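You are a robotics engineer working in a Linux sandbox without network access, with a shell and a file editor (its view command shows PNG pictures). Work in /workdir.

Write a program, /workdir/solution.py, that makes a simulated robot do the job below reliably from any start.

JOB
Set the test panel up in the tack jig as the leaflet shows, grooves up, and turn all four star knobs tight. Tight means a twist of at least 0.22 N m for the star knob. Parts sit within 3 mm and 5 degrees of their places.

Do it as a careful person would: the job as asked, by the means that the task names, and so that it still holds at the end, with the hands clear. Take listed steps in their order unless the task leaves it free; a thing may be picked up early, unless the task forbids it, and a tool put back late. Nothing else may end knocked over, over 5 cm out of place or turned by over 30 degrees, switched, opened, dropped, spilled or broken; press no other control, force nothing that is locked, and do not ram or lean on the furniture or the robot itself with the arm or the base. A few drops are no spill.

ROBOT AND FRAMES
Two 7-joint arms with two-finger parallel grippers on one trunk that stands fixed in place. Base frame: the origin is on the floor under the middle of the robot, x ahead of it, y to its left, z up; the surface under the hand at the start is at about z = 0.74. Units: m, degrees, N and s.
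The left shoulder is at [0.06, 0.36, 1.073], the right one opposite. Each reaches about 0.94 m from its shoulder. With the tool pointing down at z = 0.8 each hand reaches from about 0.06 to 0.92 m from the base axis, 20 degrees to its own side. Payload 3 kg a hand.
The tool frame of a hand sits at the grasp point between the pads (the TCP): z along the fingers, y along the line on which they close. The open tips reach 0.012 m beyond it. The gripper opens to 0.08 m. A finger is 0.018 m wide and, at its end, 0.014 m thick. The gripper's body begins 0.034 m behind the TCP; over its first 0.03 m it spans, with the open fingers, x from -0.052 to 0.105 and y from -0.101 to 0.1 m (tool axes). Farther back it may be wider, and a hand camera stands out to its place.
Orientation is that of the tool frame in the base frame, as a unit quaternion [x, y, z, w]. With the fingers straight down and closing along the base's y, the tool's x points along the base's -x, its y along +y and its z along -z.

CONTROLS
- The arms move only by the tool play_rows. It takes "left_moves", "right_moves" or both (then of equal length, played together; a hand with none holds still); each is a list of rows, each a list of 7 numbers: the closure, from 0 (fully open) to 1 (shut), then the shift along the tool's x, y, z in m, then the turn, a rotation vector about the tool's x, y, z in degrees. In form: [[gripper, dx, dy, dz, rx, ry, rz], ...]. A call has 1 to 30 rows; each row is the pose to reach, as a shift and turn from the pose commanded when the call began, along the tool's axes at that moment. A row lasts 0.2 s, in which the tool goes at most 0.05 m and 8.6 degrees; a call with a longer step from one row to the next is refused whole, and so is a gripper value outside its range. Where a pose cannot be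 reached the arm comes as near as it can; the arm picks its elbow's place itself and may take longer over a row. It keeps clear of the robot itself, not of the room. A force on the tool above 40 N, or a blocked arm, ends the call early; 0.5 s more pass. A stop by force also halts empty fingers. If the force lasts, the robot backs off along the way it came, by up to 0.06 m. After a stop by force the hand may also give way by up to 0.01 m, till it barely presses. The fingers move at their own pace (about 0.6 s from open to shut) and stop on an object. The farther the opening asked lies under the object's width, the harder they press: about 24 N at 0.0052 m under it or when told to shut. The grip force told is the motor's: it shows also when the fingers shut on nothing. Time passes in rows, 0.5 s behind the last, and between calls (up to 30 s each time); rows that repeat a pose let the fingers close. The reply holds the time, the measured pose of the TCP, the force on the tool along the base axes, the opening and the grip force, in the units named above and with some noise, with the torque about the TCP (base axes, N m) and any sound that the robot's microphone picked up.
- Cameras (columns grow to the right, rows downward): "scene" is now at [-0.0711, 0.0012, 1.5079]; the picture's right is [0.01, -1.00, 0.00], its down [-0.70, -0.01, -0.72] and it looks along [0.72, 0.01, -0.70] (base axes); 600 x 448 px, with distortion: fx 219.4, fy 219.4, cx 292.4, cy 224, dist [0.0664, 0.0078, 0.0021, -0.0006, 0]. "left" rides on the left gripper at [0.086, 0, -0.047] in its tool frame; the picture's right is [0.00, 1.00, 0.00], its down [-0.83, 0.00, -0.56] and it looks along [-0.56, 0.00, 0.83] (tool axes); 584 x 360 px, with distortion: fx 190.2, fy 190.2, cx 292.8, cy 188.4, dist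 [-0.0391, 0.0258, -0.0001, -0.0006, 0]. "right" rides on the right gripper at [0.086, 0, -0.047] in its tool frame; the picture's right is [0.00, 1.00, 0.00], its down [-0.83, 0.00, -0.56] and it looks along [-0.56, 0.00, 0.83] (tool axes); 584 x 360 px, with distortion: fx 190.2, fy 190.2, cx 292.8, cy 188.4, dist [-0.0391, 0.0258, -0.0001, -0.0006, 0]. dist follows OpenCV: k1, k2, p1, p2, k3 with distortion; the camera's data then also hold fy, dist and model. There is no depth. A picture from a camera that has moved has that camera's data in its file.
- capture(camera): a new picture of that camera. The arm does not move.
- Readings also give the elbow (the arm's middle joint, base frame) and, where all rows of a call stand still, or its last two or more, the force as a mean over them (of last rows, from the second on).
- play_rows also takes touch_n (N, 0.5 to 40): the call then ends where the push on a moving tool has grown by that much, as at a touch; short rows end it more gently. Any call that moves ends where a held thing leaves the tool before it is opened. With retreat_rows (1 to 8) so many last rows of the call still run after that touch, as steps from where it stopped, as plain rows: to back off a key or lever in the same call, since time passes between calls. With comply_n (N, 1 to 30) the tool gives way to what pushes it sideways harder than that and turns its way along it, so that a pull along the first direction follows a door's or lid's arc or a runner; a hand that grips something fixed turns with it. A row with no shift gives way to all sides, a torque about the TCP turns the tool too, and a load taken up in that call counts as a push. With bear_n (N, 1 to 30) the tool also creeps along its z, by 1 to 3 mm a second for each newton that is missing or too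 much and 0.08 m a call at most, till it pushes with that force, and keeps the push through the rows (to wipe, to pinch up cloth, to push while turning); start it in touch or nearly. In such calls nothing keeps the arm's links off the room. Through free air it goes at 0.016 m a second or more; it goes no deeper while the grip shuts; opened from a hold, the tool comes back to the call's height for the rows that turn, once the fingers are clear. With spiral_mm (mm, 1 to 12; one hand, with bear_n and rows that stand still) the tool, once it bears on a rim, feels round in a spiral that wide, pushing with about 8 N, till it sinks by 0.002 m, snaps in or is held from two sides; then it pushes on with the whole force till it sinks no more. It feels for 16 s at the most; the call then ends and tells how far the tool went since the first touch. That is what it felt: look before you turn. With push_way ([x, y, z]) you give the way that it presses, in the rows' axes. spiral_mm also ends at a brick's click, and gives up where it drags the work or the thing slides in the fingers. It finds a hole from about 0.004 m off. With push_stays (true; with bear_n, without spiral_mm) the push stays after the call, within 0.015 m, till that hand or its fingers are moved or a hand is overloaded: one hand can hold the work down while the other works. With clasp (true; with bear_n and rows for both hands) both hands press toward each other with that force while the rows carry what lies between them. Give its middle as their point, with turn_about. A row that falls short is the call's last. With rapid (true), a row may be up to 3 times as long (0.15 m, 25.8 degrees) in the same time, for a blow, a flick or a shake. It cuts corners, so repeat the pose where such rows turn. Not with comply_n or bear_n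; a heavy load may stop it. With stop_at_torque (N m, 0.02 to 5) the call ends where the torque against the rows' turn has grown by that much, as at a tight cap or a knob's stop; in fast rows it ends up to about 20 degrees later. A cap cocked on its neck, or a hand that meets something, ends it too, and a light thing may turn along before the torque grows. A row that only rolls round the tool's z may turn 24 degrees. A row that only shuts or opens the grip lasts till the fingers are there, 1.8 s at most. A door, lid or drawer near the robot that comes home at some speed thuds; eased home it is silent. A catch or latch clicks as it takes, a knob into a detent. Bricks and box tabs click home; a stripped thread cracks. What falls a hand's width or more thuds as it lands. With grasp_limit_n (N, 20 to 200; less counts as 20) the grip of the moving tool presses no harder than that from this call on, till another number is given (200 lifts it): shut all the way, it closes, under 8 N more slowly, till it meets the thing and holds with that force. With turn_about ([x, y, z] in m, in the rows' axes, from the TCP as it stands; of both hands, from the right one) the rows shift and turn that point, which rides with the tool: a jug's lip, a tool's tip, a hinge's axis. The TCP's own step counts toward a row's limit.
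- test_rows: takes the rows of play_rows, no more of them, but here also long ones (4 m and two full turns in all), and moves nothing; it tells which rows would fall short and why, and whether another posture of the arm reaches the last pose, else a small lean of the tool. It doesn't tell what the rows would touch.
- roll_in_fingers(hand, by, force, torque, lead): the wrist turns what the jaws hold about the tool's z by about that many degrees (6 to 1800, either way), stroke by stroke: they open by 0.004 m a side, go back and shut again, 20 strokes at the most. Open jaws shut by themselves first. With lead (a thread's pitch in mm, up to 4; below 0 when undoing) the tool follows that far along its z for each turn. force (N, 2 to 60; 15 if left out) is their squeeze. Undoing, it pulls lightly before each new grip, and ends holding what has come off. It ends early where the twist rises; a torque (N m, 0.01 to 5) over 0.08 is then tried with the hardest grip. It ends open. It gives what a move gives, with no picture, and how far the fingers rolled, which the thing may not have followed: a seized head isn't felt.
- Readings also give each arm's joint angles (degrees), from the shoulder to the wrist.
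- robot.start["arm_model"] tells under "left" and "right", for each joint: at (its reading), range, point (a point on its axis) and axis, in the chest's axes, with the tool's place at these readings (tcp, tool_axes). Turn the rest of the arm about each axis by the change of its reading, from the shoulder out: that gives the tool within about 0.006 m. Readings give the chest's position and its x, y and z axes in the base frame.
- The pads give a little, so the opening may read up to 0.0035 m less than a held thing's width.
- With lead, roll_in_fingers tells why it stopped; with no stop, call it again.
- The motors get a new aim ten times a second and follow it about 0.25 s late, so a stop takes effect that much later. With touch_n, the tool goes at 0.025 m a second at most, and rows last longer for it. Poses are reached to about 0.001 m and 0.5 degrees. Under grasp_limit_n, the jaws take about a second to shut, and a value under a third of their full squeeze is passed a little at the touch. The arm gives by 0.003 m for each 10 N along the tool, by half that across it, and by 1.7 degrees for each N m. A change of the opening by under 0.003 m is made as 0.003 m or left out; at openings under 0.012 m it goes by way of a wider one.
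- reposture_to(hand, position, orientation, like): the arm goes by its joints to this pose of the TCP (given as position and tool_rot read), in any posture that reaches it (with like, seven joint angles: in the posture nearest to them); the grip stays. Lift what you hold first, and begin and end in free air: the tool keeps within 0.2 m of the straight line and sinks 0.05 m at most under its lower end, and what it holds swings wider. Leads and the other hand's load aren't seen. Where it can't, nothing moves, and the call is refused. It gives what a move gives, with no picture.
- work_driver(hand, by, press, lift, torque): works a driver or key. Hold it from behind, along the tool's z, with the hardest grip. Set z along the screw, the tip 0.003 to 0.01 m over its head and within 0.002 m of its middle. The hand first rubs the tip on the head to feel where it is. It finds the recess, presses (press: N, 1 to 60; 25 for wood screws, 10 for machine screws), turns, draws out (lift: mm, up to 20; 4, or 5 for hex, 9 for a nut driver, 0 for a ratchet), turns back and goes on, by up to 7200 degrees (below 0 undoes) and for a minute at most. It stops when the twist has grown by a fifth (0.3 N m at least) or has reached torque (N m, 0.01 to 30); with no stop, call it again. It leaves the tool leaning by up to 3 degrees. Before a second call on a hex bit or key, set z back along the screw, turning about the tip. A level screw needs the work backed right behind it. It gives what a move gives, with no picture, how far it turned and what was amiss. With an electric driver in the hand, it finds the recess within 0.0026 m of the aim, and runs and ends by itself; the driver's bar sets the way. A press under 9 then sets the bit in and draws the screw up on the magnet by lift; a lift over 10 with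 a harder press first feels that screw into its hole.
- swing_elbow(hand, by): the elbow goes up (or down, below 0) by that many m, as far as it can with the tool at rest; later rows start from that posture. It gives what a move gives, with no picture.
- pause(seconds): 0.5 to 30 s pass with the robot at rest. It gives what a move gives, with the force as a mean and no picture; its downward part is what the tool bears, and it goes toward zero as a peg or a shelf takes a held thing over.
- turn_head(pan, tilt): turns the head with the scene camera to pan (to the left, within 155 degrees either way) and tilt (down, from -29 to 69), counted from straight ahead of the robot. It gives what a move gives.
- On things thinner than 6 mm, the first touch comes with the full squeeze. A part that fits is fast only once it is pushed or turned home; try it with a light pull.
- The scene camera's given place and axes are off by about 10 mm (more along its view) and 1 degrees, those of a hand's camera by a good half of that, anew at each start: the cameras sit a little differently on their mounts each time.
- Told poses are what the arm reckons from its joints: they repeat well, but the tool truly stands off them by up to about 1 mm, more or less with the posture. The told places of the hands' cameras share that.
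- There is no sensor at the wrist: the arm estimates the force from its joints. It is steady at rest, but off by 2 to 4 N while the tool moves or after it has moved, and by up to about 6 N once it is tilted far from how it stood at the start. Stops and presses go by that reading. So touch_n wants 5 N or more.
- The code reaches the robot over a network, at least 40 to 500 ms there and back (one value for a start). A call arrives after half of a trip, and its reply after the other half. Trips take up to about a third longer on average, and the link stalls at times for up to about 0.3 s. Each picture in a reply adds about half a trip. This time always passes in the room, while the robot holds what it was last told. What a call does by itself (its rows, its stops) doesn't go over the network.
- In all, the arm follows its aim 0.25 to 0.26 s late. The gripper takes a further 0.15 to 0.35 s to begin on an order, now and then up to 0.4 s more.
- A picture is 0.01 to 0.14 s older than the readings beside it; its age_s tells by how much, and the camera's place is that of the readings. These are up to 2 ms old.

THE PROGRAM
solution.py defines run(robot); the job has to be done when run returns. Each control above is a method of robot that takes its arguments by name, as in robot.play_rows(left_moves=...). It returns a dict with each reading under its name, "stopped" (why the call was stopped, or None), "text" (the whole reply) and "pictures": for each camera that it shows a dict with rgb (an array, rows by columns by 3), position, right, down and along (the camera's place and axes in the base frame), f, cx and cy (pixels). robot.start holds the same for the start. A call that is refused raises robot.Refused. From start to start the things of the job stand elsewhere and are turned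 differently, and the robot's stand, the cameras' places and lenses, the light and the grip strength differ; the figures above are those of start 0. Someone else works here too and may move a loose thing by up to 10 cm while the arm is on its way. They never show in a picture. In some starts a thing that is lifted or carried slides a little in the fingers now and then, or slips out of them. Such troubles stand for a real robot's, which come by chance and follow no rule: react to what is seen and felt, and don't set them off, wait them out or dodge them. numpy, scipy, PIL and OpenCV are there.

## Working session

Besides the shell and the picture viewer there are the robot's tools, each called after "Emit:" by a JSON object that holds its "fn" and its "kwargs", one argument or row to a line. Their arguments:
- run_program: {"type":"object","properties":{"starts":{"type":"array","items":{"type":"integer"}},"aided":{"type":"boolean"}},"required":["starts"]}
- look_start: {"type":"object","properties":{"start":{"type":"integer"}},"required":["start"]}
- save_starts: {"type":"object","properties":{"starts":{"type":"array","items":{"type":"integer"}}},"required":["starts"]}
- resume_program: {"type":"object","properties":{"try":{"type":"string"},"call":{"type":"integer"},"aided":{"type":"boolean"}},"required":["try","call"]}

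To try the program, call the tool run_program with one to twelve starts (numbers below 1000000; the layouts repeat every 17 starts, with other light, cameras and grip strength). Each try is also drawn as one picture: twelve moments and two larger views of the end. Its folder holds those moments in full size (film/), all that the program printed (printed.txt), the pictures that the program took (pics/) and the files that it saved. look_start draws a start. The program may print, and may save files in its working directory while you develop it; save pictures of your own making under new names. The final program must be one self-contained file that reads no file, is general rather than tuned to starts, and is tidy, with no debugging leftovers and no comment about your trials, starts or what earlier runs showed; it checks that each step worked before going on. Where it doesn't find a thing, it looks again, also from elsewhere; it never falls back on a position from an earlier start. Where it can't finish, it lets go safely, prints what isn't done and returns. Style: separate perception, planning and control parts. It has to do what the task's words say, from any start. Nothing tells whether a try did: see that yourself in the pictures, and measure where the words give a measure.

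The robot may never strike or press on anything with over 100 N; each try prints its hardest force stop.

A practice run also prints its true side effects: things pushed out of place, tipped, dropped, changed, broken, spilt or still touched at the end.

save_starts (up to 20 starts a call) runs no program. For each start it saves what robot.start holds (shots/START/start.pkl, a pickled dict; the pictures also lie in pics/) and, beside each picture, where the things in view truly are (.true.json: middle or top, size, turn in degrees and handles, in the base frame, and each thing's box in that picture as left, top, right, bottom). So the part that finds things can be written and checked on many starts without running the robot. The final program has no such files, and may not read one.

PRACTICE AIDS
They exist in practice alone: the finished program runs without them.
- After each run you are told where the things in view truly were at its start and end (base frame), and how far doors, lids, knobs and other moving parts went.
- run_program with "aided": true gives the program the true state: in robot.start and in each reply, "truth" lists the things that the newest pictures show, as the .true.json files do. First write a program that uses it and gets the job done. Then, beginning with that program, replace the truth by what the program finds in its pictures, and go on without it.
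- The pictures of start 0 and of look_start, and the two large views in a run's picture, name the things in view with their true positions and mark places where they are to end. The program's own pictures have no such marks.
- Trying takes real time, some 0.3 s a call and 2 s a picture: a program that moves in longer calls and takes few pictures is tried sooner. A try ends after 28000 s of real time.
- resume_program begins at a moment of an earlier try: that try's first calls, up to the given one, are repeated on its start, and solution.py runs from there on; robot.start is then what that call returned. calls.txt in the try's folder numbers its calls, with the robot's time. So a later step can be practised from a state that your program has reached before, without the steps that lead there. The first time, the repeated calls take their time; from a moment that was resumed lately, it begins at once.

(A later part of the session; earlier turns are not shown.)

```bash
cd /workdir/dev; cat src/60_arm.py; cat x_dev.py; cat x_exp.py; cat build.py; cat hdr.py
```

```text
# ======================================================================
# Control: one arm
# ======================================================================

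class Arm:
    """Plays tool paths, given as poses in the base frame, and keeps the latest readings."""

    def __init__(self, robot, side, reach):
        self.robot, self.side, self.reach = robot, side, reach
        self.read(robot.start)
        self.aim = self.pose
        self.closure = 1 - min(self.opening / MAX_OPENING, 1.0)
        self.camera = None

    def read(self, reply):
        self.reply = reply
        self.pose = reading_pose(reply, self.side)
        self.force = np.array(reply[self.side + "_force"], float)
        self.torque = np.array(reply[self.side + "_torque"], float)
        self.opening = float(reply[self.side + "_opening"])
        self.stopped = reply.get("stopped")

    def first_look(self, table_z):
        """A picture at rest, which also tells where the camera is said to sit and what the table top looks like."""
        picture = self.robot.capture(camera=self.side)["pictures"][self.side]
        self.camera = HandCamera(self.pose.inv() @ camera_pose(picture))
        view = View(picture, self.camera, self.opening)
        spots = np.stack(np.meshgrid(np.arange(0.58, 0.92, 0.01), np.arange(-0.5, 0.5, 0.01), [table_z]), -1).reshape(-1, 3)
        self.camera.table_tone = np.median(view.sample(view.project(spots[view.shows(spots)]), view.tone), axis=0)
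        return view

    def look(self):
        picture = self.robot.capture(camera=self.side)["pictures"][self.side]
        return View(picture, self.camera, self.opening)

    def play(self, poses, free=True, **options):
        """Go through the poses, one to a row; tells whether all rows ran."""
        poses = list(poses)
        while poses:
            count = 1
            while count < min(len(poses), 30) and self.aim.angle_to(poses[count]) < 150:
                count += 1
            back = self.aim.inv()
            steps = [back @ pose for pose in poses[:count]]
            rows = [[self.closure, *step.p.tolist(), *Rotation.from_matrix(step.R).as_rotvec(degrees=True).tolist()]
                    for step in steps]
            self.read(self.robot.play_rows(**{self.side + "_moves": rows}, **options))
            self.aim, poses = poses[count - 1], poses[count:]
            astray = np.linalg.norm(self.aim.p - self.pose.p) > (0.003 if free else 0.012)
            if self.stopped or astray or self.aim.angle_to(self.pose) > 4:
                self.aim = self.pose
                return False
            if free:
                self.aim = self.aim.toward(self.pose, 0.3)
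        return True

    def move(self, *goals, step=0.04, rest=1, **options):
        """Go to each goal in turn along straight lines, and rest at the last."""
        poses, start = [], self.aim
        for goal in goals:
            poses += self.reach.between(start, goal, step)
            start = goal
        return self.play(poses + [start] * rest, **options)

    def local(self, way):
        return (way @ self.aim.R).tolist()

    def set_opening(self, opening, **options):
        self.closure = float(np.clip(1 - opening / MAX_OPENING, 0, 1))
        return self.play([self.aim] * 2, **options)
# ---- development harness
import pickle,time,traceback,os
KINDS={k.name:k for k in (BACKING,TAB,MIDDLE,SILL,PIN,CLAMP,KNOB,RACK,JIG)}
LOG=[]; VIEWS=[]; LINES=[]; CALLS=[0]; TRUTH=[None]
def plain(x):
    if isinstance(x,Pose): return ('Pose',x.p.copy(),x.R.copy())
    if isinstance(x,Kind): return ('Kind',x.name)
    if isinstance(x,Model): return ('Model',[k.name for k in KINDS.values() if k.model is x][0])
    if isinstance(x,Thing): return ('Thing',x.kind.name,plain(x.pose),x.score)
    if isinstance(x,View): return ('View',x.number)
    if isinstance(x,(list,tuple)): return [plain(y) for y in x]
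    if isinstance(x,dict): return {(k.name if hasattr(k,'name') else k):plain(v) for k,v in x.items()}
    if isinstance(x,(int,float,str,np.ndarray,np.generic,type(None))): return x
    return None
def rich(x):
    if isinstance(x,tuple):
        if x[0]=='Pose': return Pose(x[1],x[2])
        if x[0]=='Kind': return KINDS[x[1]]
        if x[0]=='Thing': return Thing(KINDS[x[1]],rich(x[2]),x[3])
    if isinstance(x,list): return [rich(y) for y in x]
    if isinstance(x,dict): return {k:rich(v) for k,v in x.items()}
    return x
def note(*a):
    LINES.append(f'[{CALLS[0]}] '+' '.join(str(x) for x in a)); open('notes.txt','a').write(LINES[-1]+'\n')
def M(v): return np.round(np.asarray(v)*1000,1).tolist()
def D(pose): return f"{M(pose.p)} {np.round(Rotation.from_matrix(pose.R).as_rotvec(degrees=True),1).tolist()}"
_init=View.__init__
def _view_init(self,picture,camera=None,opening=0.08):
    _init(self,picture,camera,opening); self.number=len(VIEWS); VIEWS.append((dict(picture),camera,opening,CALLS[0]))
View.__init__=_view_init
DEPTH=[0]
def traced(f):
    def g(*a,**k):
        args=plain(a); DEPTH[0]+=1
        try: r=f(*a,**k)
        finally: DEPTH[0]-=1
        if not DEPTH[0]: LOG.append((f.__name__,CALLS[0],args,plain(k),plain(r),TRUTH[0]))
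        return r
    return g
for _n in ('fit_upright','fit_held','fit_jig','find_parts','calibrate','fit_seated','check_held','find_tipped'):
    if _n in globals(): globals()[_n]=traced(globals()[_n])
class Spy:
    def __init__(s,r): s.r=r; s.start=r.start; s.Refused=r.Refused
    def __getattr__(s,n):
        def call(**k):
            CALLS[0]+=1; rep=getattr(s.r,n)(**k)
            if rep.get('truth'): TRUTH[0]=rep['truth']
            if n!='capture':
                sd='left' if 'left_moves' in k or k.get('hand')=='left' else 'right'
                o={a:b for a,b in k.items() if 'moves' not in a}
                snd=[l for l in rep.get('text','').split('\n') if 'ound' in l or 'heard' in l]
                open('trace.txt','a').write(f"[{CALLS[0]}] t={rep['time_s']} {n} {sd} n={len(k.get(sd+'_moves',[]))} {o} p={M(rep[sd+'_position'])} F={rep[sd+'_force']} T={rep[sd+'_torque']} open={rep[sd+'_opening']} grip={rep[sd+'_grip_force']} j4={rep[sd+'_joint angles'][3]} j7={rep[sd+'_joint angles'][6]} stop={rep.get('stopped')} {snd}\n")
            s.last=rep
            return rep
        return call
def truth_near(kind,pose):
    best=None
    for t in TRUTH[0] or []:
        if t['name']==kind.name:
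            d=np.array(t['centre'])-pose(kind.middle)
            if best is None or np.linalg.norm(d)<np.linalg.norm(best[0]): best=(d,t)
    return f"true {M(best[0])} yaw {wrap(best[1]['yaw']+90-pose.yaw,min(kind.period,180)):.1f} tilt {best[1]['tilt']}" if best else ''
def snapshot(F,name):
    slots=getattr(F,'slots',[])
    pickle.dump(plain(dict(cams={s:(a.camera.told,a.camera.error,a.camera.table_tone) for s,a in F.arms.items()},jig_for=F.jig_for,jig=F.bench.jig.pose,loose=F.bench.loose,
        fitted=[(s.kind.name,s.name,t) for s,t in F.bench.fitted.items()],busy=list(F.busy),outline=F.bench.outline))|dict(start={k:F.robot.start[k] for k in('chest position','arm_model')}),open(f'{name}.pkl','wb'))
def restore(robot,path,steps):
    d=pickle.load(open(path,'rb'))
    robot.start={**d.pop('start'),**robot.start}
    d=rich(d); F=Fitter(robot)
    for s,a in F.arms.items():
        a.camera=HandCamera(d['cams'][s][0]); a.camera.error,a.camera.table_tone=d['cams'][s][1:]
    F.jig_for=d['jig_for']; F.busy=set(d['busy']); F.bench=Bench({s:a.reach for s,a in F.arms.items()},d['jig'],d['outline']); F.bench.loose=d['loose']
    for k,n,t in d['fitted']: F.bench.fitted[[s for st in steps for s in st if s.kind.name==k and s.name==n][0]]=t
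    return F
def dump():
    cams={id(c):(plain(c.told),c.error,c.table_tone) for p,c,o,n in VIEWS if c}
    pickle.dump((LOG,[(p,cams.get(id(c)),o,n) for p,c,o,n in VIEWS]),open('log.pkl','wb'))
def harness(body):
    def run(robot):
        try: body(Spy(robot))
        except Exception: note(traceback.format_exc()); print(traceback.format_exc()[-600:])
        dump()
    return run
def main(robot):
    steps=leaflet(); F=restore(robot,'/workdir/runs/009_start0/s4.pkl',steps); B=F.bench
    for i,step in list(enumerate(steps))[4:6]:
        snapshot(F,f's{i}'); note('snapshot',i)
        for slot in step:
            F.fill(slot,[s for s in step if s not in B.fitted and s is not slot])
    snapshot(F,'s6'); note('snapshot 6')
    for a in F.arms.values(): F.park(a)
run=harness(main)
import sys,glob,os
here=os.path.dirname(os.path.abspath(__file__))
parts=[open(here+'/doc.py').read().rstrip()+'\n\n' if os.path.exists(here+'/doc.py') else '',open(here+'/hdr.py').read().rstrip()]
s=parts[0]+parts[1]
for f in sorted(glob.glob(here+'/src/*.py'))+sys.argv[1:]: s+='\n\n\n'+open(f).read().strip()
open('/workdir/solution.py','w').write(s+'\n')
compile(s,'solution.py','exec')
import itertools
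from dataclasses import dataclass, field
from functools import cached_property, lru_cache

import cv2
import numpy as np
from scipy.spatial import ConvexHull
from scipy.spatial.transform import Rotation
```

```bash
cd /workdir/dev; cat src/52_plan.py; cat src/50_reach.py
```

```text
# ======================================================================
# Planning: the leaflet's steps, grips and clear ways
# ======================================================================

@dataclass(eq=False)
class Slot:
    """A part's place in the jig. It first meets the jig or its neighbours `entry` metres above that place."""
    kind: Kind
    place: Pose
    entry: float
    name: str


def leaflet():
    """The steps in their order; within a step, the places that the right arm can't reach come first."""
    depths, ends = {1: "far", -1: "near"}, {1: "left", -1: "right"}
    corners = [(a, b, f"{depths[a]} {ends[b]}") for b in (1, -1) for a in (1, -1)]
    return [
        [Slot(BACKING, Pose((a * 0.027, 0, 0)), 0.005, depths[a]) for a in (1, -1)],
        [Slot(TAB, Pose((a * 0.022, b * 0.096, 0)), 0.005, name) for a, b, name in corners],
        [Slot(MIDDLE, Pose((0, 0, 0.015)), 0.022, "")],
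        [Slot(SILL, Pose.flat(a * 0.0475, 0, 0.015, 90 - 90 * a), 0.022, depths[a]) for a in (-1, 1)],
        [Slot(PIN, Pose((a * HOLE_X, b * HOLE_Y, -0.016)), 0.016, name) for a, b, name in corners],
        [Slot(CLAMP, Pose((a * STUD_X, 0, 0.053)), 0.022, depths[a]) for a in (1, -1)],
        [Slot(KNOB, Pose((a * STUD_X, b * STUD_Y, 0.065)), 0.010, name) for a, b, name in corners],
    ]


@dataclass(eq=False)
class Grip:
    """A way to hold a part: the tool's pose in the part's frame, and the width between the pads."""
    tool: Pose
    width: float
    cost: float


def grip_at(kind, x, y, tip, top, yaw, lean, width, cost):
    """Pads closing along `yaw` on faces that end at height `top`, with their lowest corner at height `tip`."""
    sin, cos = np.sin(np.radians(lean)), np.cos(np.radians(lean))
    height = tip + 0.012 * cos + 0.009 * abs(sin)
    patch = np.stack(np.meshgrid(np.linspace(-0.009, 0.009, 19), [0], np.linspace(-0.007, 0.012, 20)), -1).reshape(-1, 3)
    patch = hand_pose((0, 0, height), yaw, lean)(patch)
    centre = patch[patch[:, 2] < top].mean(0)
    tool = hand_pose((x - centre[0], y - centre[1], height), yaw, lean)
    part = tool.inv()(kind.model.cloud)
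    gap = min(solid.distance(part).min() for solid in gripper_model(round(width, 3)).solids if solid.tag == "body")
    return Grip(tool, width, cost) if gap > 0.003 else None


@lru_cache(maxsize=None)
def grips(kind):
    """The grips worth trying on this kind of part. A lean below zero lifts the camera, which shows the work best."""
    if kind.is_long:
        x, tip, top, width = {BACKING: (0, 2.5, 15, 18), MIDDLE: (0, 2.5, 11, 54), SILL: (14, 24, 38, 22), CLAMP: (0, 2, 12, 22)}[kind]
        best = -22 if kind is CLAMP else -10
        rows = [(x, y, tip, top, yaw, lean, width, (y / 15) ** 2 + ((lean - best) / 20) ** 2)
                for y in (0, -10, 10, -20, 20) for lean in (18, 10, 0, -10, -16, -22, -28, -34)
                for yaw in ((90, -90) if kind is SILL else (90,))]
    elif kind is TAB:
        rows = [(0, 0, tip, 37, yaw, lean, width, ((tip - 22) / 8) ** 2 + ((lean + 10) / 20) ** 2)
                for tip in (19, 22, 25, 28) for lean in (20, 10, 0, -10, -20) for yaw, width in ((0, 30), (90, 26))]
    elif kind is PIN:
        rows = [(x, 0, tip, 49, 0, lean, 22, ((tip - 35) / 5) ** 2 + ((lean + 10) / 25) ** 2 + (x / 3) ** 2)
                for tip in (35, 38, 41, 43, 45) for lean in (12, 0, -8, -14, -20, -24) for x in ((0, -1.5, -3) if lean < -10 else (0,))]
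    else:
        rows = [(0, 0, 13, 26, 0, lean, 34, (lean / 15) ** 2) for lean in (0, -8, -14, -20, 8, 14)]
    made = [grip_at(kind, *mm(x, y, tip, top), yaw, lean, width * MM, cost) for x, y, tip, top, yaw, lean, width, cost in rows]
    return [grip for grip in made if grip]


@lru_cache(maxsize=None)
def presses(kind):
    """Ways to set both finger tips on the top of a long part, one behind the other along its length."""
    made = []
    for yaw, lean in itertools.product((0, 180), (0, -12, -24, -30, -35, -40, -44)):
        tool = hand_pose((0, 0, 0), yaw, lean)
        corner = tool((-0.009 if lean else 0, 0, 0.012))
        spot = np.array([0.014 if kind is SILL else 0.006 if kind is BACKING and lean else 0, 0, kind.height])
        made.append(Grip(tool.shifted(spot - corner), 0.06, (lean / 30) ** 2))
    return made


class Obstacles:
    """The surfaces of the things on the table, as points."""

    def __init__(self, things, table_z):
        self.table_z = table_z
        self.points = np.vstack([thing.pose(thing.kind.model.cloud) for thing in things])
        self.points = self.points[self.points[:, 2] > table_z + 0.001]

    def near(self, point, radius):
        return self.points[np.linalg.norm(self.points[:, :2] - point[:2], axis=1) < radius]

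    def clearance(self, tool, opening, points):
        """The least gap between the hand and the points; what lies lower than the finger tips doesn't count."""
        model = gripper_model(round(opening, 3))
        bottom = tool(model.corners)[:, 2].min()
        local = tool.inv()(points[points[:, 2] > bottom - 0.001])
        gaps = [0.05]
        for solid in model.solids:
            close = local[(np.abs(local - solid.centre) < solid.extent + 0.012).all(1)]
            gaps.append(solid.distance(close).min(initial=0.05) - (0.001 if solid.tag == "body" else 0))
        return min(gaps) if bottom > self.table_z else -1.0

    @cached_property
    def relief(self):
        """The greatest height within about a centimetre, on a grid of 5 mm."""
        heights = np.full((300, 400), self.table_z, np.float32)
        np.maximum.at(heights, self.cell(self.points), self.points[:, 2])
        return cv2.dilate(heights, np.ones((5, 5)))

    @staticmethod
    def cell(points):
        return tuple(np.clip(((points[:, :2] + (0, 1)) / 0.005).astype(int), 0, (299, 399)).T)

    def rise_needed(self, tools, body):
        """How far the tools must be raised for the body (points in the tool's frame) to pass over everything."""
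        points = np.vstack([tool(body) for tool in tools])
        return float((self.relief[self.cell(points)] - points[:, 2]).max())


@dataclass(eq=False)
class Stand:
    """Where the tool stands to take or leave a part, and how wide it opens there."""
    part: Pose
    tool: Pose
    opening: float
    cost: float


def best_stand(reach, grip, options, obstacles, gaps, rise):
    """The cheapest of the (part pose, cost) options at which the arm can hold this grip, and also `rise` above it."""
    best, points = None, None
    ranked = []
    for part, cost in options:
        tool = part @ grip.tool
        spare = min(reach.spare(tool), reach.spare(tool.raised(rise)))
        if spare > reach.LEAST_SPARE and reach.allows(tool):
            roll = reach.roll(tool) - np.mean(reach.ROLL_RANGE)
            ranked.append((cost + ramp(spare, 0.035, 0.006) ** 2 + 0.3 * (roll / 150) ** 4, part, tool))
    for cost, part, tool in sorted(ranked, key=lambda row: row[0]):
        if best and cost >= best.cost:
            break
        points = obstacles.near(part.p, 0.15) if points is None else points
        for gap in gaps:
            opening = min(grip.width + 2 * gap, MAX_OPENING)
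            clearance = obstacles.clearance(tool, opening, points)
            total = cost + 2 * ramp(clearance, 0.006, 0.001) ** 2 + (gaps[0] - gap) * 100
            if clearance > 0.001 and (best is None or total < best.cost):
                best = Stand(part, tool, opening, total)
    return best


@dataclass(eq=False)
class Transfer:
    side: str
    thing: Thing
    grip: Grip
    take: Stand
    leave: Stand

    @property
    def cost(self):
        return self.grip.cost + self.take.cost + self.leave.cost


@dataclass(eq=False)
class Drag:
    side: str
    thing: Thing
    press: Grip
    shifts: list


HOVER = 0.085
TAKING_GAPS = (0.008, 0.005, 0.003)


class Bench:
    """What is known of the table: the jig, the loose things and the parts that are in their slots."""

    def __init__(self, reaches, jig, outline):
        self.reaches, self.outline = reaches, outline
        self.jig = Thing(JIG, jig)
        self.table_z = jig.p[2] - PLATE_THICKNESS
        self.loose = []
        self.fitted = {}

    def things(self, without=None):
        return [thing for thing in (self.jig, *self.loose, *self.fitted.values()) if thing is not without]

    def bodies(self, without=None):
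        return [thing.body for thing in self.things(without)]

    def obstacles(self, without=None):
        return Obstacles(self.things(without), self.table_z)

    def slot_options(self, slot):
        """The (pose, cost) at which a part may be let go in its slot; a pin may slide the last of the way alone."""
        place = self.jig.pose @ slot.place
        if slot.kind is PIN:
            return [((place @ Pose.flat(0, 0, 0, half + extra)).raised(up), 300 * up + abs(extra) / 20)
                    for half in (0, 180) for extra in (0, -4, 4) for up in (0, 0.004, 0.008, 0.011)]
        return [(place @ symmetry, 0.0) for symmetry in slot.kind.symmetries]

    def transfers(self, things, options, sides=("left", "right")):
        """The best way for each arm to move each thing to one of the (pose, cost) options, cheapest first."""
        plans = []
        for thing in things:
            obstacles = self.obstacles(thing)
            poses = [(thing.pose @ symmetry, 0.0) for symmetry in thing.kind.symmetries]
            for side in sides:
                reach, best = self.reaches[side], None
                for grip in sorted(grips(thing.kind), key=lambda grip: grip.cost):
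                    if best and grip.cost >= best.cost:
                        break
                    take = best_stand(reach, grip, poses, obstacles, TAKING_GAPS, HOVER)
                    leave = take and best_stand(reach, grip, options, obstacles, (0.0025,), 0.06)
                    if leave and (best is None or Transfer(side, thing, grip, take, leave).cost < best.cost):
                        best = Transfer(side, thing, grip, take, leave)
                plans += [best] if best else []
        return sorted(plans, key=lambda plan: plan.cost)

    def has_room(self, kind, pose, obstacles, gap):
        """Whether a part could stand at this pose, well on the table and this far from everything else."""
        corners = pose([(a * kind.half[0], b * kind.half[1], 0) for a in SIGNS for b in SIGNS])
        if min(cv2.pointPolygonTest(self.outline, tuple(corner[:2]), True) for corner in corners) < 0.012:
            return False
        local = pose.inv()(obstacles.near(pose.p, 0.2))[:, :2]
        return not (np.abs(local) < kind.half + gap).all(1).any()

    def free_spots(self, thing, sides, count=3):
        """Free (pose, cost) on the table for this thing that these arms reach well, near the jig's front."""
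        obstacles, front = self.obstacles(thing), self.jig.pose((-0.17, 0, -PLATE_THICKNESS))
        offsets = sorted(itertools.product(np.arange(-0.03, 0.25, 0.015), np.arange(-0.45, 0.46, 0.03)), key=lambda v: np.hypot(*v))
        spots = []
        for gap, offset in itertools.product((0.035, 0.02), offsets):
            pose = Pose(front + (*offset, 0), self.jig.pose.R)
            reached = all(self.reaches[side].spare(hand_pose(pose.p + UP * 0.02)) > 0.03 for side in sides)
            if reached and self.has_room(thing.kind, pose, obstacles, gap):
                spots.append(pose)
                if len(spots) == count:
                    break
        return spots

    def relay(self, things, slot, open_slots):
        """A move by one arm to a place from which the other arm can take the part on to its slot."""
        for thing in sorted(things, key=lambda thing: np.linalg.norm(thing.pose.p - self.jig.pose.p)):
            holes = [self.jig.pose @ other.place for other in open_slots if other.kind is PIN and other.place.p[0] < 0]
            for spot in holes + self.free_spots(thing, self.reaches):
                options = [(spot @ symmetry, 0.0) for symmetry in thing.kind.symmetries]
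                first = self.transfers([thing], options)
                if first and self.could_go_on(thing, first[0].leave.part, slot):
                    return first[0]
        return None

    def could_go_on(self, thing, pose, slot):
        before, thing.pose = thing.pose, pose
        onward = self.transfers([thing], self.slot_options(slot))
        thing.pose = before
        return bool(onward)

    def drag(self, things):
        """A short slide over the table, lengthwise and then across, after which a long part is easy to grip."""
        slides = sorted(itertools.product(np.arange(-0.18, 0.181, 0.012), np.arange(-0.12, 0.121, 0.03)),
                        key=lambda v: abs(v[0]) + 1.5 * abs(v[1]))
        for limit, thing in itertools.product((0.3, 1.0, 2.5), things):
            obstacles = self.obstacles(thing)
            side = min(self.reaches, key=lambda side: np.linalg.norm(self.reaches[side].shoulder - thing.pose.p))
            reach, grip = self.reaches[side], min(grips(thing.kind), key=lambda grip: grip.cost)
            for across, along in slides:
                shifts = [thing.pose.R @ (0, along, 0), thing.pose.R @ (across, along, 0)]
                goal = thing.pose.shifted(shifts[1])
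                options = [(goal @ symmetry, 0.0) for symmetry in thing.kind.symmetries]
                stand = best_stand(reach, grip, options, obstacles, TAKING_GAPS[:1], HOVER)
                if stand is None or stand.cost > limit or np.linalg.norm(shifts[1]) < 0.01:
                    continue
                way = [shifts[0] * t for t in np.linspace(0, 1, 5)] + [shifts[0] + (shifts[1] - shifts[0]) * t for t in np.linspace(0, 1, 12)]
                if not all(self.has_room(thing.kind, thing.pose.shifted(v), obstacles, min(0.006, np.linalg.norm(v) / 3 - 0.002)) for v in way):
                    continue
                for press in sorted(presses(thing.kind), key=lambda press: press.cost):
                    stands = (best_stand(reach, press, [(thing.pose.shifted(v), 0.0)], obstacles, (0.0,), 0.05) for v in way)
                    if all(stand and stand.cost < 2.5 for stand in stands):
                        return Drag(side, thing, press, shifts)
        return None
# ======================================================================
# Planning: what an arm can reach
# ======================================================================

MAX_OPENING = 0.08
POINTING_DOWN = np.diag([-1.0, 1.0, -1.0])


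def reading_pose(reply, side):
    return Pose(reply[side + "_position"], Rotation.from_quat(reply[side + "_tool_rot"]).as_matrix())


def hand_pose(position, yaw=0.0, lean=0.0):
    """The tool pointing down, turned about the vertical, then leant about its closing line toward its camera."""
    return Pose(position, turn(UP, yaw) @ turn((0, 1, 0), -lean) @ POINTING_DOWN)


class Reach:
    """The limits of one arm: how far its wrist gets from its shoulder, and how far its hand turns."""

    ARM_LENGTH, LEAST_SPARE = 0.7194, 0.006
    WRIST_BEHIND_TOOL, WRIST_OFF_AXIS = 0.207, 0.088
    ROLL_RANGE = (-200.0, 114.0)

    def __init__(self, start, side):
        self.shoulder = np.array(start["chest position"]) + start["arm_model"][side]["point"][0]
        self.sign = 1 if side == "left" else -1

    def wrist(self, pose):
        """From the shoulder to the middle of the wrist."""
        axis = pose.R[:, 2]
        offset = pose.p - self.WRIST_BEHIND_TOOL * axis - self.shoulder
        return offset - self.WRIST_OFF_AXIS * unit(offset - axis * (offset @ axis))

    def spare(self, pose):
        """Metres by which the arm is short of its full stretch."""
        return self.ARM_LENGTH - float(np.linalg.norm(self.wrist(pose)))

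    def roll(self, pose):
        """About what the last joint reads at this pose, with the elbow up."""
        x, y, _ = (unit(self.wrist(pose)) - 0.5 * UP) @ pose.R
        centre = np.mean(self.ROLL_RANGE)
        return centre + wrap(-self.sign * np.degrees(np.arctan2(y, -x)) - centre)

    def split(self, pose):
        """The tool's orientation as a swing away from straight down and a yaw within the wrist's range."""
        axis = np.cross(-UP, pose.R[:, 2])
        swing = unit(axis) * np.arctan2(np.linalg.norm(axis), -pose.R[2, 2])
        yaw = Pose(R=Rotation.from_rotvec(-swing).as_matrix() @ pose.R @ POINTING_DOWN).yaw
        x, y, _ = self.wrist(pose)
        about = self.sign * self.roll(pose) + np.degrees(np.arctan2(y, x))
        return swing, about + wrap(yaw - about)

    def allows(self, pose):
        return self.spare(pose) > self.LEAST_SPARE and self.ROLL_RANGE[0] < self.roll(pose) < self.ROLL_RANGE[1]

    def between(self, start, goal, step=0.04):
        """Poses along the straight line, easing in and out, with the hand turning the way its wrist allows."""
        (swing_a, yaw_a), (swing_b, yaw_b) = self.split(start), self.split(goal)
        angle = abs(yaw_b - yaw_a) + np.degrees(np.linalg.norm(swing_b - swing_a))
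        length = max(np.linalg.norm(goal.p - start.p) / step, angle / 7.5)
        count = int(np.ceil(length)) + 2 if length > 1 else 1
        pace = np.minimum(np.minimum(np.arange(1, count + 1), np.arange(count, 0, -1)) / 3, 1) if count > 1 else np.ones(1)
        return [Pose(start.p + (goal.p - start.p) * t,
                     Rotation.from_rotvec(swing_a + (swing_b - swing_a) * t).as_matrix()
                     @ turn(UP, yaw_a + (yaw_b - yaw_a) * t) @ POINTING_DOWN)
                for t in np.cumsum(pace) / pace.sum()]
```

```bash
cd /workdir/dev; cat src/20_models.py; cat src/40_finding.py
```

```text
# ======================================================================
# What the things are like
# ======================================================================
# The jig's frame lies in the middle of the plate's top, x across the planks and y along them.
# A part's frame lies in the middle of its foot, with the axes it has in the jig.

MM = 0.001
SIGNS = (-1, 1)
PLATE_THICKNESS = 0.020
STUD_X, STUD_Y, STUD_TOP = 0.0615, 0.100, 0.075
HOLE_X, HOLE_Y = 0.0845, 0.050
RACK_FLOOR = 0.004


def mm(*values):
    return np.array(values, float) * MM


def jig_model():
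    solids = [box(mm(-110, 110), mm(-140, 140), (-PLATE_THICKNESS, 0), "plate")]
    holes = []
    for a in SIGNS:
        solids.append(box(a * mm(58, 70), mm(-75, 75), mm(0, 15), "rail"))
        solids.append(box(mm(-40.5, 40.5), a * mm(111.5, 116.5), mm(0, 5), "frame"))
        solids.append(box(mm(-40.5, 40.5), a * mm(75.5, 80.5), mm(0, 5), "frame"))
        solids.append(box(mm(-8.5, 8.5), a * mm(80.5, 111.5), mm(0, 5), "frame"))
        for b in SIGNS:
            solids.append(box(b * mm(35.5, 40.5), a * mm(80.5, 111.5), mm(0, 5), "frame"))
            solids.append(box(b * mm(36.5, 40.5), a * mm(50, 75.5), mm(0, 5), "frame"))
            solids.append(box(b * mm(13.5, 17.5), a * mm(50, 75.5), mm(0, 5), "frame"))
            stud = [(0.004, 0), (0.004, STUD_TOP - MM), (0.003, STUD_TOP)]
            solids.append(lathe(stud, (b * STUD_X, a * STUD_Y), 12, "stud"))
            holes.append((b * HOLE_X, a * HOLE_Y, 0, 0.008, 1))
    return Model(solids, holes)


def backing_model():
    shoulders = [extrusion(mm((s * 9, 13), (s * 9, 15), (s * 3, 15), (s * 2, 13)), 0.075) for s in SIGNS]
    return Model([box(mm(-9, 9), mm(-75, 75), mm(0, 13))] + shoulders)


def tab_model():
    halves = [extrusion(mm((0, 0), (s * 13, 0), (s * 13, 37), (s * 2.5, 37), (0, 34.5)), 0.015) for s in SIGNS]
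    return Model(halves, spacing=0.002)


def middle_model():
    deck = mm((-22, 11), (22, 11), (22, 20), (20, 22), (-20, 22), (-22, 20))
    return Model([box(mm(-27, 27), mm(-80, 80), mm(0, 11)), extrusion(deck, 0.080)])


def sill_model():
    deck = mm((-25, 11), (25, 11), (25, 22), (-23, 22), (-25, 20))
    return Model([box(mm(-20, 25), mm(-80, 80), mm(0, 11)), extrusion(deck, 0.080),
                  box(mm(3, 25), mm(-80, 80), mm(22, 38))])


def pin_model():
    return Model([lathe(mm((6.5, 0), (7.5, 1), (7.5, 16))), lathe(mm((11, 16), (11, 48.8), (8.8, 51)))], spacing=0.002)


def clamp_model():
    holes = [(0, s * STUD_Y, z, 0.0047, facing) for s in SIGNS for z, facing in ((0.012, 1), (0, -1))]
    return Model([box(mm(-11, 11), mm(-115, 115), mm(0, 12))], holes)


def knob_model():
    lobe = mm((0, 0), (12.6, -7.25), (18.6, -3.0), (20, -1.2), (20, 1.2), (18.6, 3.0), (12.6, 7.25))
    corners = np.array([(x * k, y * k, z) for x, y in lobe for k, z in ((1, 0.012), (1, 0.0248), (0.94, 0.026))])
    lobes = [Convex(corners @ turn(UP, angle).T) for angle in range(0, 360, 60)]
    return Model(lobes + [lathe(mm((9, 0), (9, 12)), tag="hub")], spacing=0.002)


def rack_model():
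    return Model([box(mm(-20, 20), mm(-100, 100), mm(0, 20))])


@lru_cache(maxsize=None)
def gripper_model(opening, with_camera=True):
    """The hand in its tool frame, at this opening."""
    half = opening / 2
    solids = [Convex([mm(s * x, t * 103, z) for s in SIGNS for t in SIGNS for x, z in ((20, -34), (30, -100))], "body"),
              box(mm(-53, -28), mm(-16, 16), mm(-80, -44), "body")]
    if with_camera:
        housing = ((74, -57), (94, -46), (108, -66), (88, -80))
        solids.append(Convex([mm(x, t * 15, z) for t in SIGNS for x, z in housing], "body"))
    for s in SIGNS:
        solids.append(box(mm(-9, 9), (s * half, s * (half + 0.0145)), mm(-7, 12), "finger"))
        shank = ((5, -5), (14.5, -5), (27, -22), (27, -34), (8, -34))
        solids.append(Convex([(x, s * (half + y * MM), z * MM) for x in mm(-10.5, 10.5) for y, z in shank], "finger"))
    return Model(solids, spacing=0.004)


@dataclass(eq=False)
class Kind:
    """A sort of part: its shape and colour, and the turn about its z that leaves it looking the same."""
    name: str
    model: Model
    colour: str
    period: float

    @cached_property
    def height(self):
        return self.model.corners[:, 2].max()

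    @cached_property
    def half(self):
        return self.model.corners[:, :2].max(0)

    @cached_property
    def middle(self):
        return np.array([0, 0, self.height / 2])

    @cached_property
    def is_long(self):
        return self.model.corners[:, 1].max() > 0.05

    @cached_property
    def symmetries(self):
        return [Pose.flat(0, 0, 0, angle) for angle in np.arange(0, 360, self.period)]


JIG = Kind("jig", jig_model(), "dark", 180)
BACKING = Kind("backing bar", backing_model(), "copper", 180)
TAB = Kind("run-off tab", tab_model(), "metal", 180)
MIDDLE = Kind("middle plank", middle_model(), "metal", 180)
SILL = Kind("sill plank", sill_model(), "metal", 360)
PIN = Kind("stop pin", pin_model(), "metal", 18)
CLAMP = Kind("clamp bar", clamp_model(), "blue", 180)
KNOB = Kind("star knob", knob_model(), "black", 60)
RACK = Kind("pin rack", rack_model(), "yellow", 180)
# ======================================================================
# Perception: finding the jig and the parts
# ======================================================================

@dataclass(eq=False)
class Thing:
    kind: Kind
    pose: Pose
    score: float = 0.0

    @property
    def body(self):
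        return self.kind.model, self.pose

    @property
    def centre(self):
        return self.pose(self.kind.middle)


class TopView:
    """Several pictures laid over each other as one map of a level plane."""

    CELL = 0.0025

    def __init__(self, views, low, high):
        self.views = views
        xs, ys = (np.arange(low[k], high[k], self.CELL) for k in (0, 1))
        self.cells = np.stack(np.meshgrid(xs, ys, indexing="ij"), -1)

    def layer(self, colour, z):
        """The share of this colour in each cell at height z; near and steep views count most, unseen cells are 0.4."""
        points = np.dstack([self.cells, np.full(self.cells.shape[:2], z)]).astype(np.float32)
        total, weight = 0.4e-4, 1e-4
        for view in self.views:
            way = view.pose.p - points
            fineness = ramp(way[..., 2] / np.linalg.norm(way, axis=-1) ** 3, 1.5, 40)
            share, clear = np.moveaxis(view.sample(view.project(points), np.dstack([view.colours[colour], view.clear])), -1, 0)
            total, weight = total + fineness * clear * share, weight + fineness * clear
        return (total / weight).astype(np.float32)

    def table_outline(self, z):
        """The convex outline of the table top."""
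        mask = cv2.morphologyEx((self.layer("table", z) > 0.6).astype(np.uint8), cv2.MORPH_OPEN, np.ones((7, 7)))
        _, labels, stats, _ = cv2.connectedComponentsWithStats(mask)
        large = np.isin(labels, 1 + np.flatnonzero(stats[1:, 4] > 0.2 * stats[1:, 4].max()))
        return cv2.convexHull(self.cells[large].astype(np.float32))

    def within(self, pose, half):
        return (np.abs((self.cells - pose.p[:2]) @ pose.R[:2, :2]) < half).all(-1)

    def rectangles(self, colour, z, half, yaws, count, taken=(), least=0.3):
        """The best level poses for a rectangle of this colour and half size, clear of the taken things."""
        share = self.layer(colour, z)
        for thing in taken:
            share[self.within(thing.pose, thing.kind.half + 0.002)] = 0
        reach = int((np.hypot(*half) + 0.012) / self.CELL)
        grid = np.stack(np.meshgrid(*[np.arange(-reach, reach + 1) * self.CELL] * 2, indexing="ij"), -1)
        best, best_yaw = np.full(share.shape, -1.0), np.zeros(share.shape)
        for yaw in yaws:
            beyond = (np.abs(grid @ turn(UP, yaw)[:2, :2]) - half).max(-1)
            inside, ring = ramp(beyond, 0.001, -0.001), ramp(np.abs(beyond - 0.006), 0.005, 0.003)
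            score = cv2.filter2D(share, -1, (inside / inside.sum() - ring / ring.sum()).astype(np.float32))
            best_yaw[score > best] = yaw
            best = np.maximum(best, score)
        found = []
        while len(found) < count and best.max() > least:
            cell = np.unravel_index(best.argmax(), best.shape)
            found.append(Pose.flat(*self.cells[cell], z, best_yaw[cell]))
            best[self.within(found[-1], np.array(half) * 1.4 + 0.004)] = -1
        return found


def nudged(pose, v):
    """The pose shifted by v[0:3] and turned about the vertical by v[3] radians."""
    return Pose(pose.p + v[:3], turn(UP, np.degrees(v[3])) @ pose.R)


def jig_edges(model, facing_upper, facing_lower):
    fittings = np.isin(model.tags, ("frame", "rail", "hole"))
    return (model.upper[:, 2] > 0.99) & (fittings | ((model.tags == "plate") & (facing_lower < 0)))


JIG_POLARITY = np.where(JIG.model.tags == "plate", 0, 1)


def find_jig(views, table_z):
    """The rough pose of the jig: the dark rectangle of its plate."""
    z = table_z + PLATE_THICKNESS
    top = TopView(views, (0.35, -0.5), (1.1, 0.5))
    found = top.rectangles(JIG.colour, z, (0.110, 0.140), np.arange(-45, 46, 3), 1, least=0.35)
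    return found[0] if found else None


def calibrate(views, jig):
    """Fit the jig's pose and the camera's mounting error to pictures from several sides; None if they don't agree."""
    camera, x = views[0].camera, np.zeros(10)
    for reach in (12, 12, 9, 7, 5, 4, 3, 2, 2):
        sets = [EdgeSet(view, JIG.model, nudged(jig, x), choose=jig_edges).search(reach, JIG_POLARITY) for view in views]

        def misfit(v):
            return np.concatenate([e.misfit(nudged(jig, v), e.view.told @ Pose.twist(v[4:])) for e in sets])

        spread = [0.05, 0.05, 0.01, 0.2] + [0.01] * 3 + [0.02] * 3
        x, _ = robust_fit(misfit, np.concatenate([e.weight for e in sets]), x, spread, max(reach / 4, 0.5))
        camera.error = x[4:]
    return nudged(jig, x) if np.concatenate([e.matched() for e in sets]).mean() > 0.8 else None


def top_edges(model, facing_upper, facing_lower):
    return model.upper[:, 2] > 0.6


def telling_edges(kind, pose, view, others):
    """Bright metal mirrors the table in its sides, so only its top shows well; other parts show by their outline."""
    if kind.colour == "metal":
        return EdgeSet(view, kind.model, pose, others, top_edges)
    return EdgeSet(view, kind.model, pose, others, rim_only=True)


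def fit_upright(kind, pose, views, others=(), by_colour=True):
    """Slide and turn an upright part till its edges meet those in the pictures, at first perhaps by its colour."""
    x = np.zeros(4)
    views = [v for v in views if v.frames(pose(kind.model.corners)).mean() > 0.3]
    for reach in ((9, 5, 3, 2) if by_colour else (6, 4, 3, 2)) if views else ():
        sets = [telling_edges(kind, nudged(pose, x), view, others) for view in views]
        sets = [e.search_colour(reach, kind.colour) if by_colour and reach > 3 else e.search(reach) for e in sets]
        x, _ = robust_fit(lambda v: np.concatenate([e.misfit(nudged(pose, v)) for e in sets]),
                          np.concatenate([e.weight for e in sets]), x, (0.01, 0.01, 1e-5, 0.2), max(reach / 4, 0.5), 2)
    pose = nudged(pose, x)
    return Thing(kind, pose, likeness(kind, pose, views, others))


def top_points(kind, pose):
    points, normals = kind.model.skin
    return pose(points[(normals @ pose.R.T)[:, 2] > 0.8])


def likeness(kind, pose, views, others=()):
    """From 0 to 1: how well the pictures show this part at this pose, by its colour and its edges."""
    tops = top_points(kind, pose)
    fills, edges = [], []
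    for view in views:
        seen = view.shows(tops, [(kind.model, pose), *others])
        if seen.mean() > 0.25:
            fills.append(view.sample(view.project(tops[seen]), view.colours[kind.colour]))
            e = telling_edges(kind, pose, view, others).search(2.5, floor=3.0)
            edges.append(e.weight * np.exp(-0.5 * (e.offset / 0.9) ** 2))
    if not edges or not len(np.concatenate(edges)):
        return 0.0
    return float(ramp(np.concatenate(fills).mean(), 0.2, 0.8) * np.concatenate(edges).mean())


def is_gone(thing, view, others):
    """Whether the picture plainly shows bare table where the thing should be."""
    tops = top_points(thing.kind, thing.pose)
    seen = view.shows(tops, [thing.body, *others]) & (np.linalg.norm(tops - view.pose.p, axis=1) < 0.35)
    return seen.mean() > 0.5 and view.sample(view.project(tops[seen]), view.colours["table"]).mean() > 0.45


def guesses(kind, top, table_z, count, taken):
    """Rough poses at which the map shows something like this part's top."""
    half, height, foot = kind.half, kind.height, table_z
    yaws = np.arange(0, 180, 3 if kind.is_long else 15)
    if kind in (MIDDLE, SILL):
        half, height = (0.024, 0.080), 0.027
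    elif kind is KNOB:
        half, yaws = (0.015, 0.015), (0,)
    elif kind is PIN:
        half, yaws, foot = (0.009, 0.009), (0,), table_z + RACK_FLOOR
    return [pose.raised(-height) for pose in top.rectangles(kind.colour, foot + height, half, yaws, count, taken, 0.2)]


def best_fit(kinds, guess, views, others):
    """The likeliest part near a rough pose, among these kinds and the turns that look alike from afar."""
    fits = []
    for kind in kinds:
        plank = kind in (MIDDLE, SILL)
        for angle, step in itertools.product({SILL: (0, 180), TAB: (0, 90), KNOB: (0, 20, 40)}.get(kind, (0,)),
                                             (-0.006, 0, 0.006) if plank else (0,)):
            fits.append(fit_upright(kind, guess @ Pose.flat(step, 0, 0, angle), views, others, by_colour=not plank))
    return max(fits, key=lambda thing: thing.score)


def overlap(a, b):
    return (a.kind.model.distance(a.pose.inv()(b.pose(b.kind.model.cloud))) < -0.003).any()


def stands_alone(thing, views, known):
    """From 0 to 1: whether there is table top round the part, and its looks aren't just those of a known thing."""
    (a, b), steps = thing.kind.half + 0.010, np.linspace(-1, 1, 12)
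    ring = thing.pose([point for t in steps for s in SIGNS for point in ((s * a, t * b, 0), (t * a, s * b, 0))])
    tops = top_points(thing.kind, thing.pose)[::3]
    grey = [other.body for other in known if other.kind.colour in ("metal", "black", "dark")]
    around, fresh = [], []
    for view in views:
        spots = ring[view.shows(ring, [thing.body, *(other.body for other in known)])]
        around += list(view.sample(view.project(spots), view.colours["table"] + view.colours["yellow"]))
        behind = view.ground(view.project(tops), thing.pose.p[2])
        if view.shows(tops).mean() > 0.5:
            fresh.append(view.shows(behind, grey).mean())
    return float(ramp(np.mean(around or [1]), 0.3, 0.6) * ramp(max(fresh, default=0), 0.2, 0.6))


def find_parts(top, table_z, wanted, known=(), least=0.35):
    """Upright parts on the table: up to wanted[kind] of each kind, apart from the known things."""
    found = []
    for group in ((CLAMP, BACKING), (MIDDLE, SILL), (KNOB, TAB, PIN), (RACK,)):
        taken, fits = [*known, *found], []
        others = [thing.body for thing in taken]
        for kinds in [group] if SILL in group else [(kind,) for kind in group]:
            count = sum(wanted.get(kind, 0) for kind in kinds)
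            apart = [thing for thing in taken if {thing.kind, kinds[0]} != {PIN, RACK}]
            for guess in guesses(kinds[0], top, table_z, count + 5, apart) if count else ():
                near = sorted(top.views, key=lambda view: np.linalg.norm(view.pose.p - guess.p))[:4]
                if stands_alone(Thing(kinds[0], guess), near, apart) > 0.2:
                    fits.append(best_fit(kinds, guess, near, others))
                    fits[-1].score *= stands_alone(fits[-1], near, apart)
        for thing in sorted(fits, key=lambda thing: -thing.score):
            room = sum(other.kind is thing.kind for other in found) < wanted.get(thing.kind, 0)
            clash = any(overlap(other, thing) for other in (*known, *found) if {thing.kind, other.kind} != {PIN, RACK})
            if room and thing.score > least and not clash:
                found.append(thing)
    return found


def find_again(thing, views, table_z, known, radius=0.13):
    """A part that is no longer quite where it was: the nearest one of its kind that isn't known yet, or None."""
    size = radius + thing.kind.half.max()
    found = find_parts(TopView(views, thing.pose.p - size, thing.pose.p + size), table_z, {thing.kind: 1}, known)
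    return found[0] if found else None


def fit_jig(jig, view, others):
    """The jig's pose as this one picture shows it, which takes out the arm's own error at this place."""
    x = np.zeros(4)
    for reach in (5, 3, 2):
        edges = EdgeSet(view, JIG.model, nudged(jig, x), others, jig_edges).search(reach, JIG_POLARITY)
        x, _ = robust_fit(lambda v: edges.misfit(nudged(jig, v)), 0.3 * edges.weight, x,
                          (0.001, 0.001, 0.0003, 0.01), max(reach / 4, 0.5), 2)
    return nudged(jig, x), edges


def fit_held(kind, held, view, others, reaches=(9, 6, 4, 3, 2)):
    """The pose in the tool's frame of a part between the pads, which leave it free to slide and swing in their plane."""
    x = np.zeros(6)
    spread = (0.003, 0.0005, 0.0007, 0.01, 0.05, 0.01)
    for reach in reaches:
        edges = EdgeSet(view, kind.model, view.tool @ Pose.twist(x) @ held, others).search(reach)
        x, _ = robust_fit(lambda v: edges.misfit(view.tool @ Pose.twist(v) @ held), 0.3 * edges.weight, x,
                          spread, max(reach / 4, 0.5), 2)
    return Pose.twist(x) @ held, edges
```

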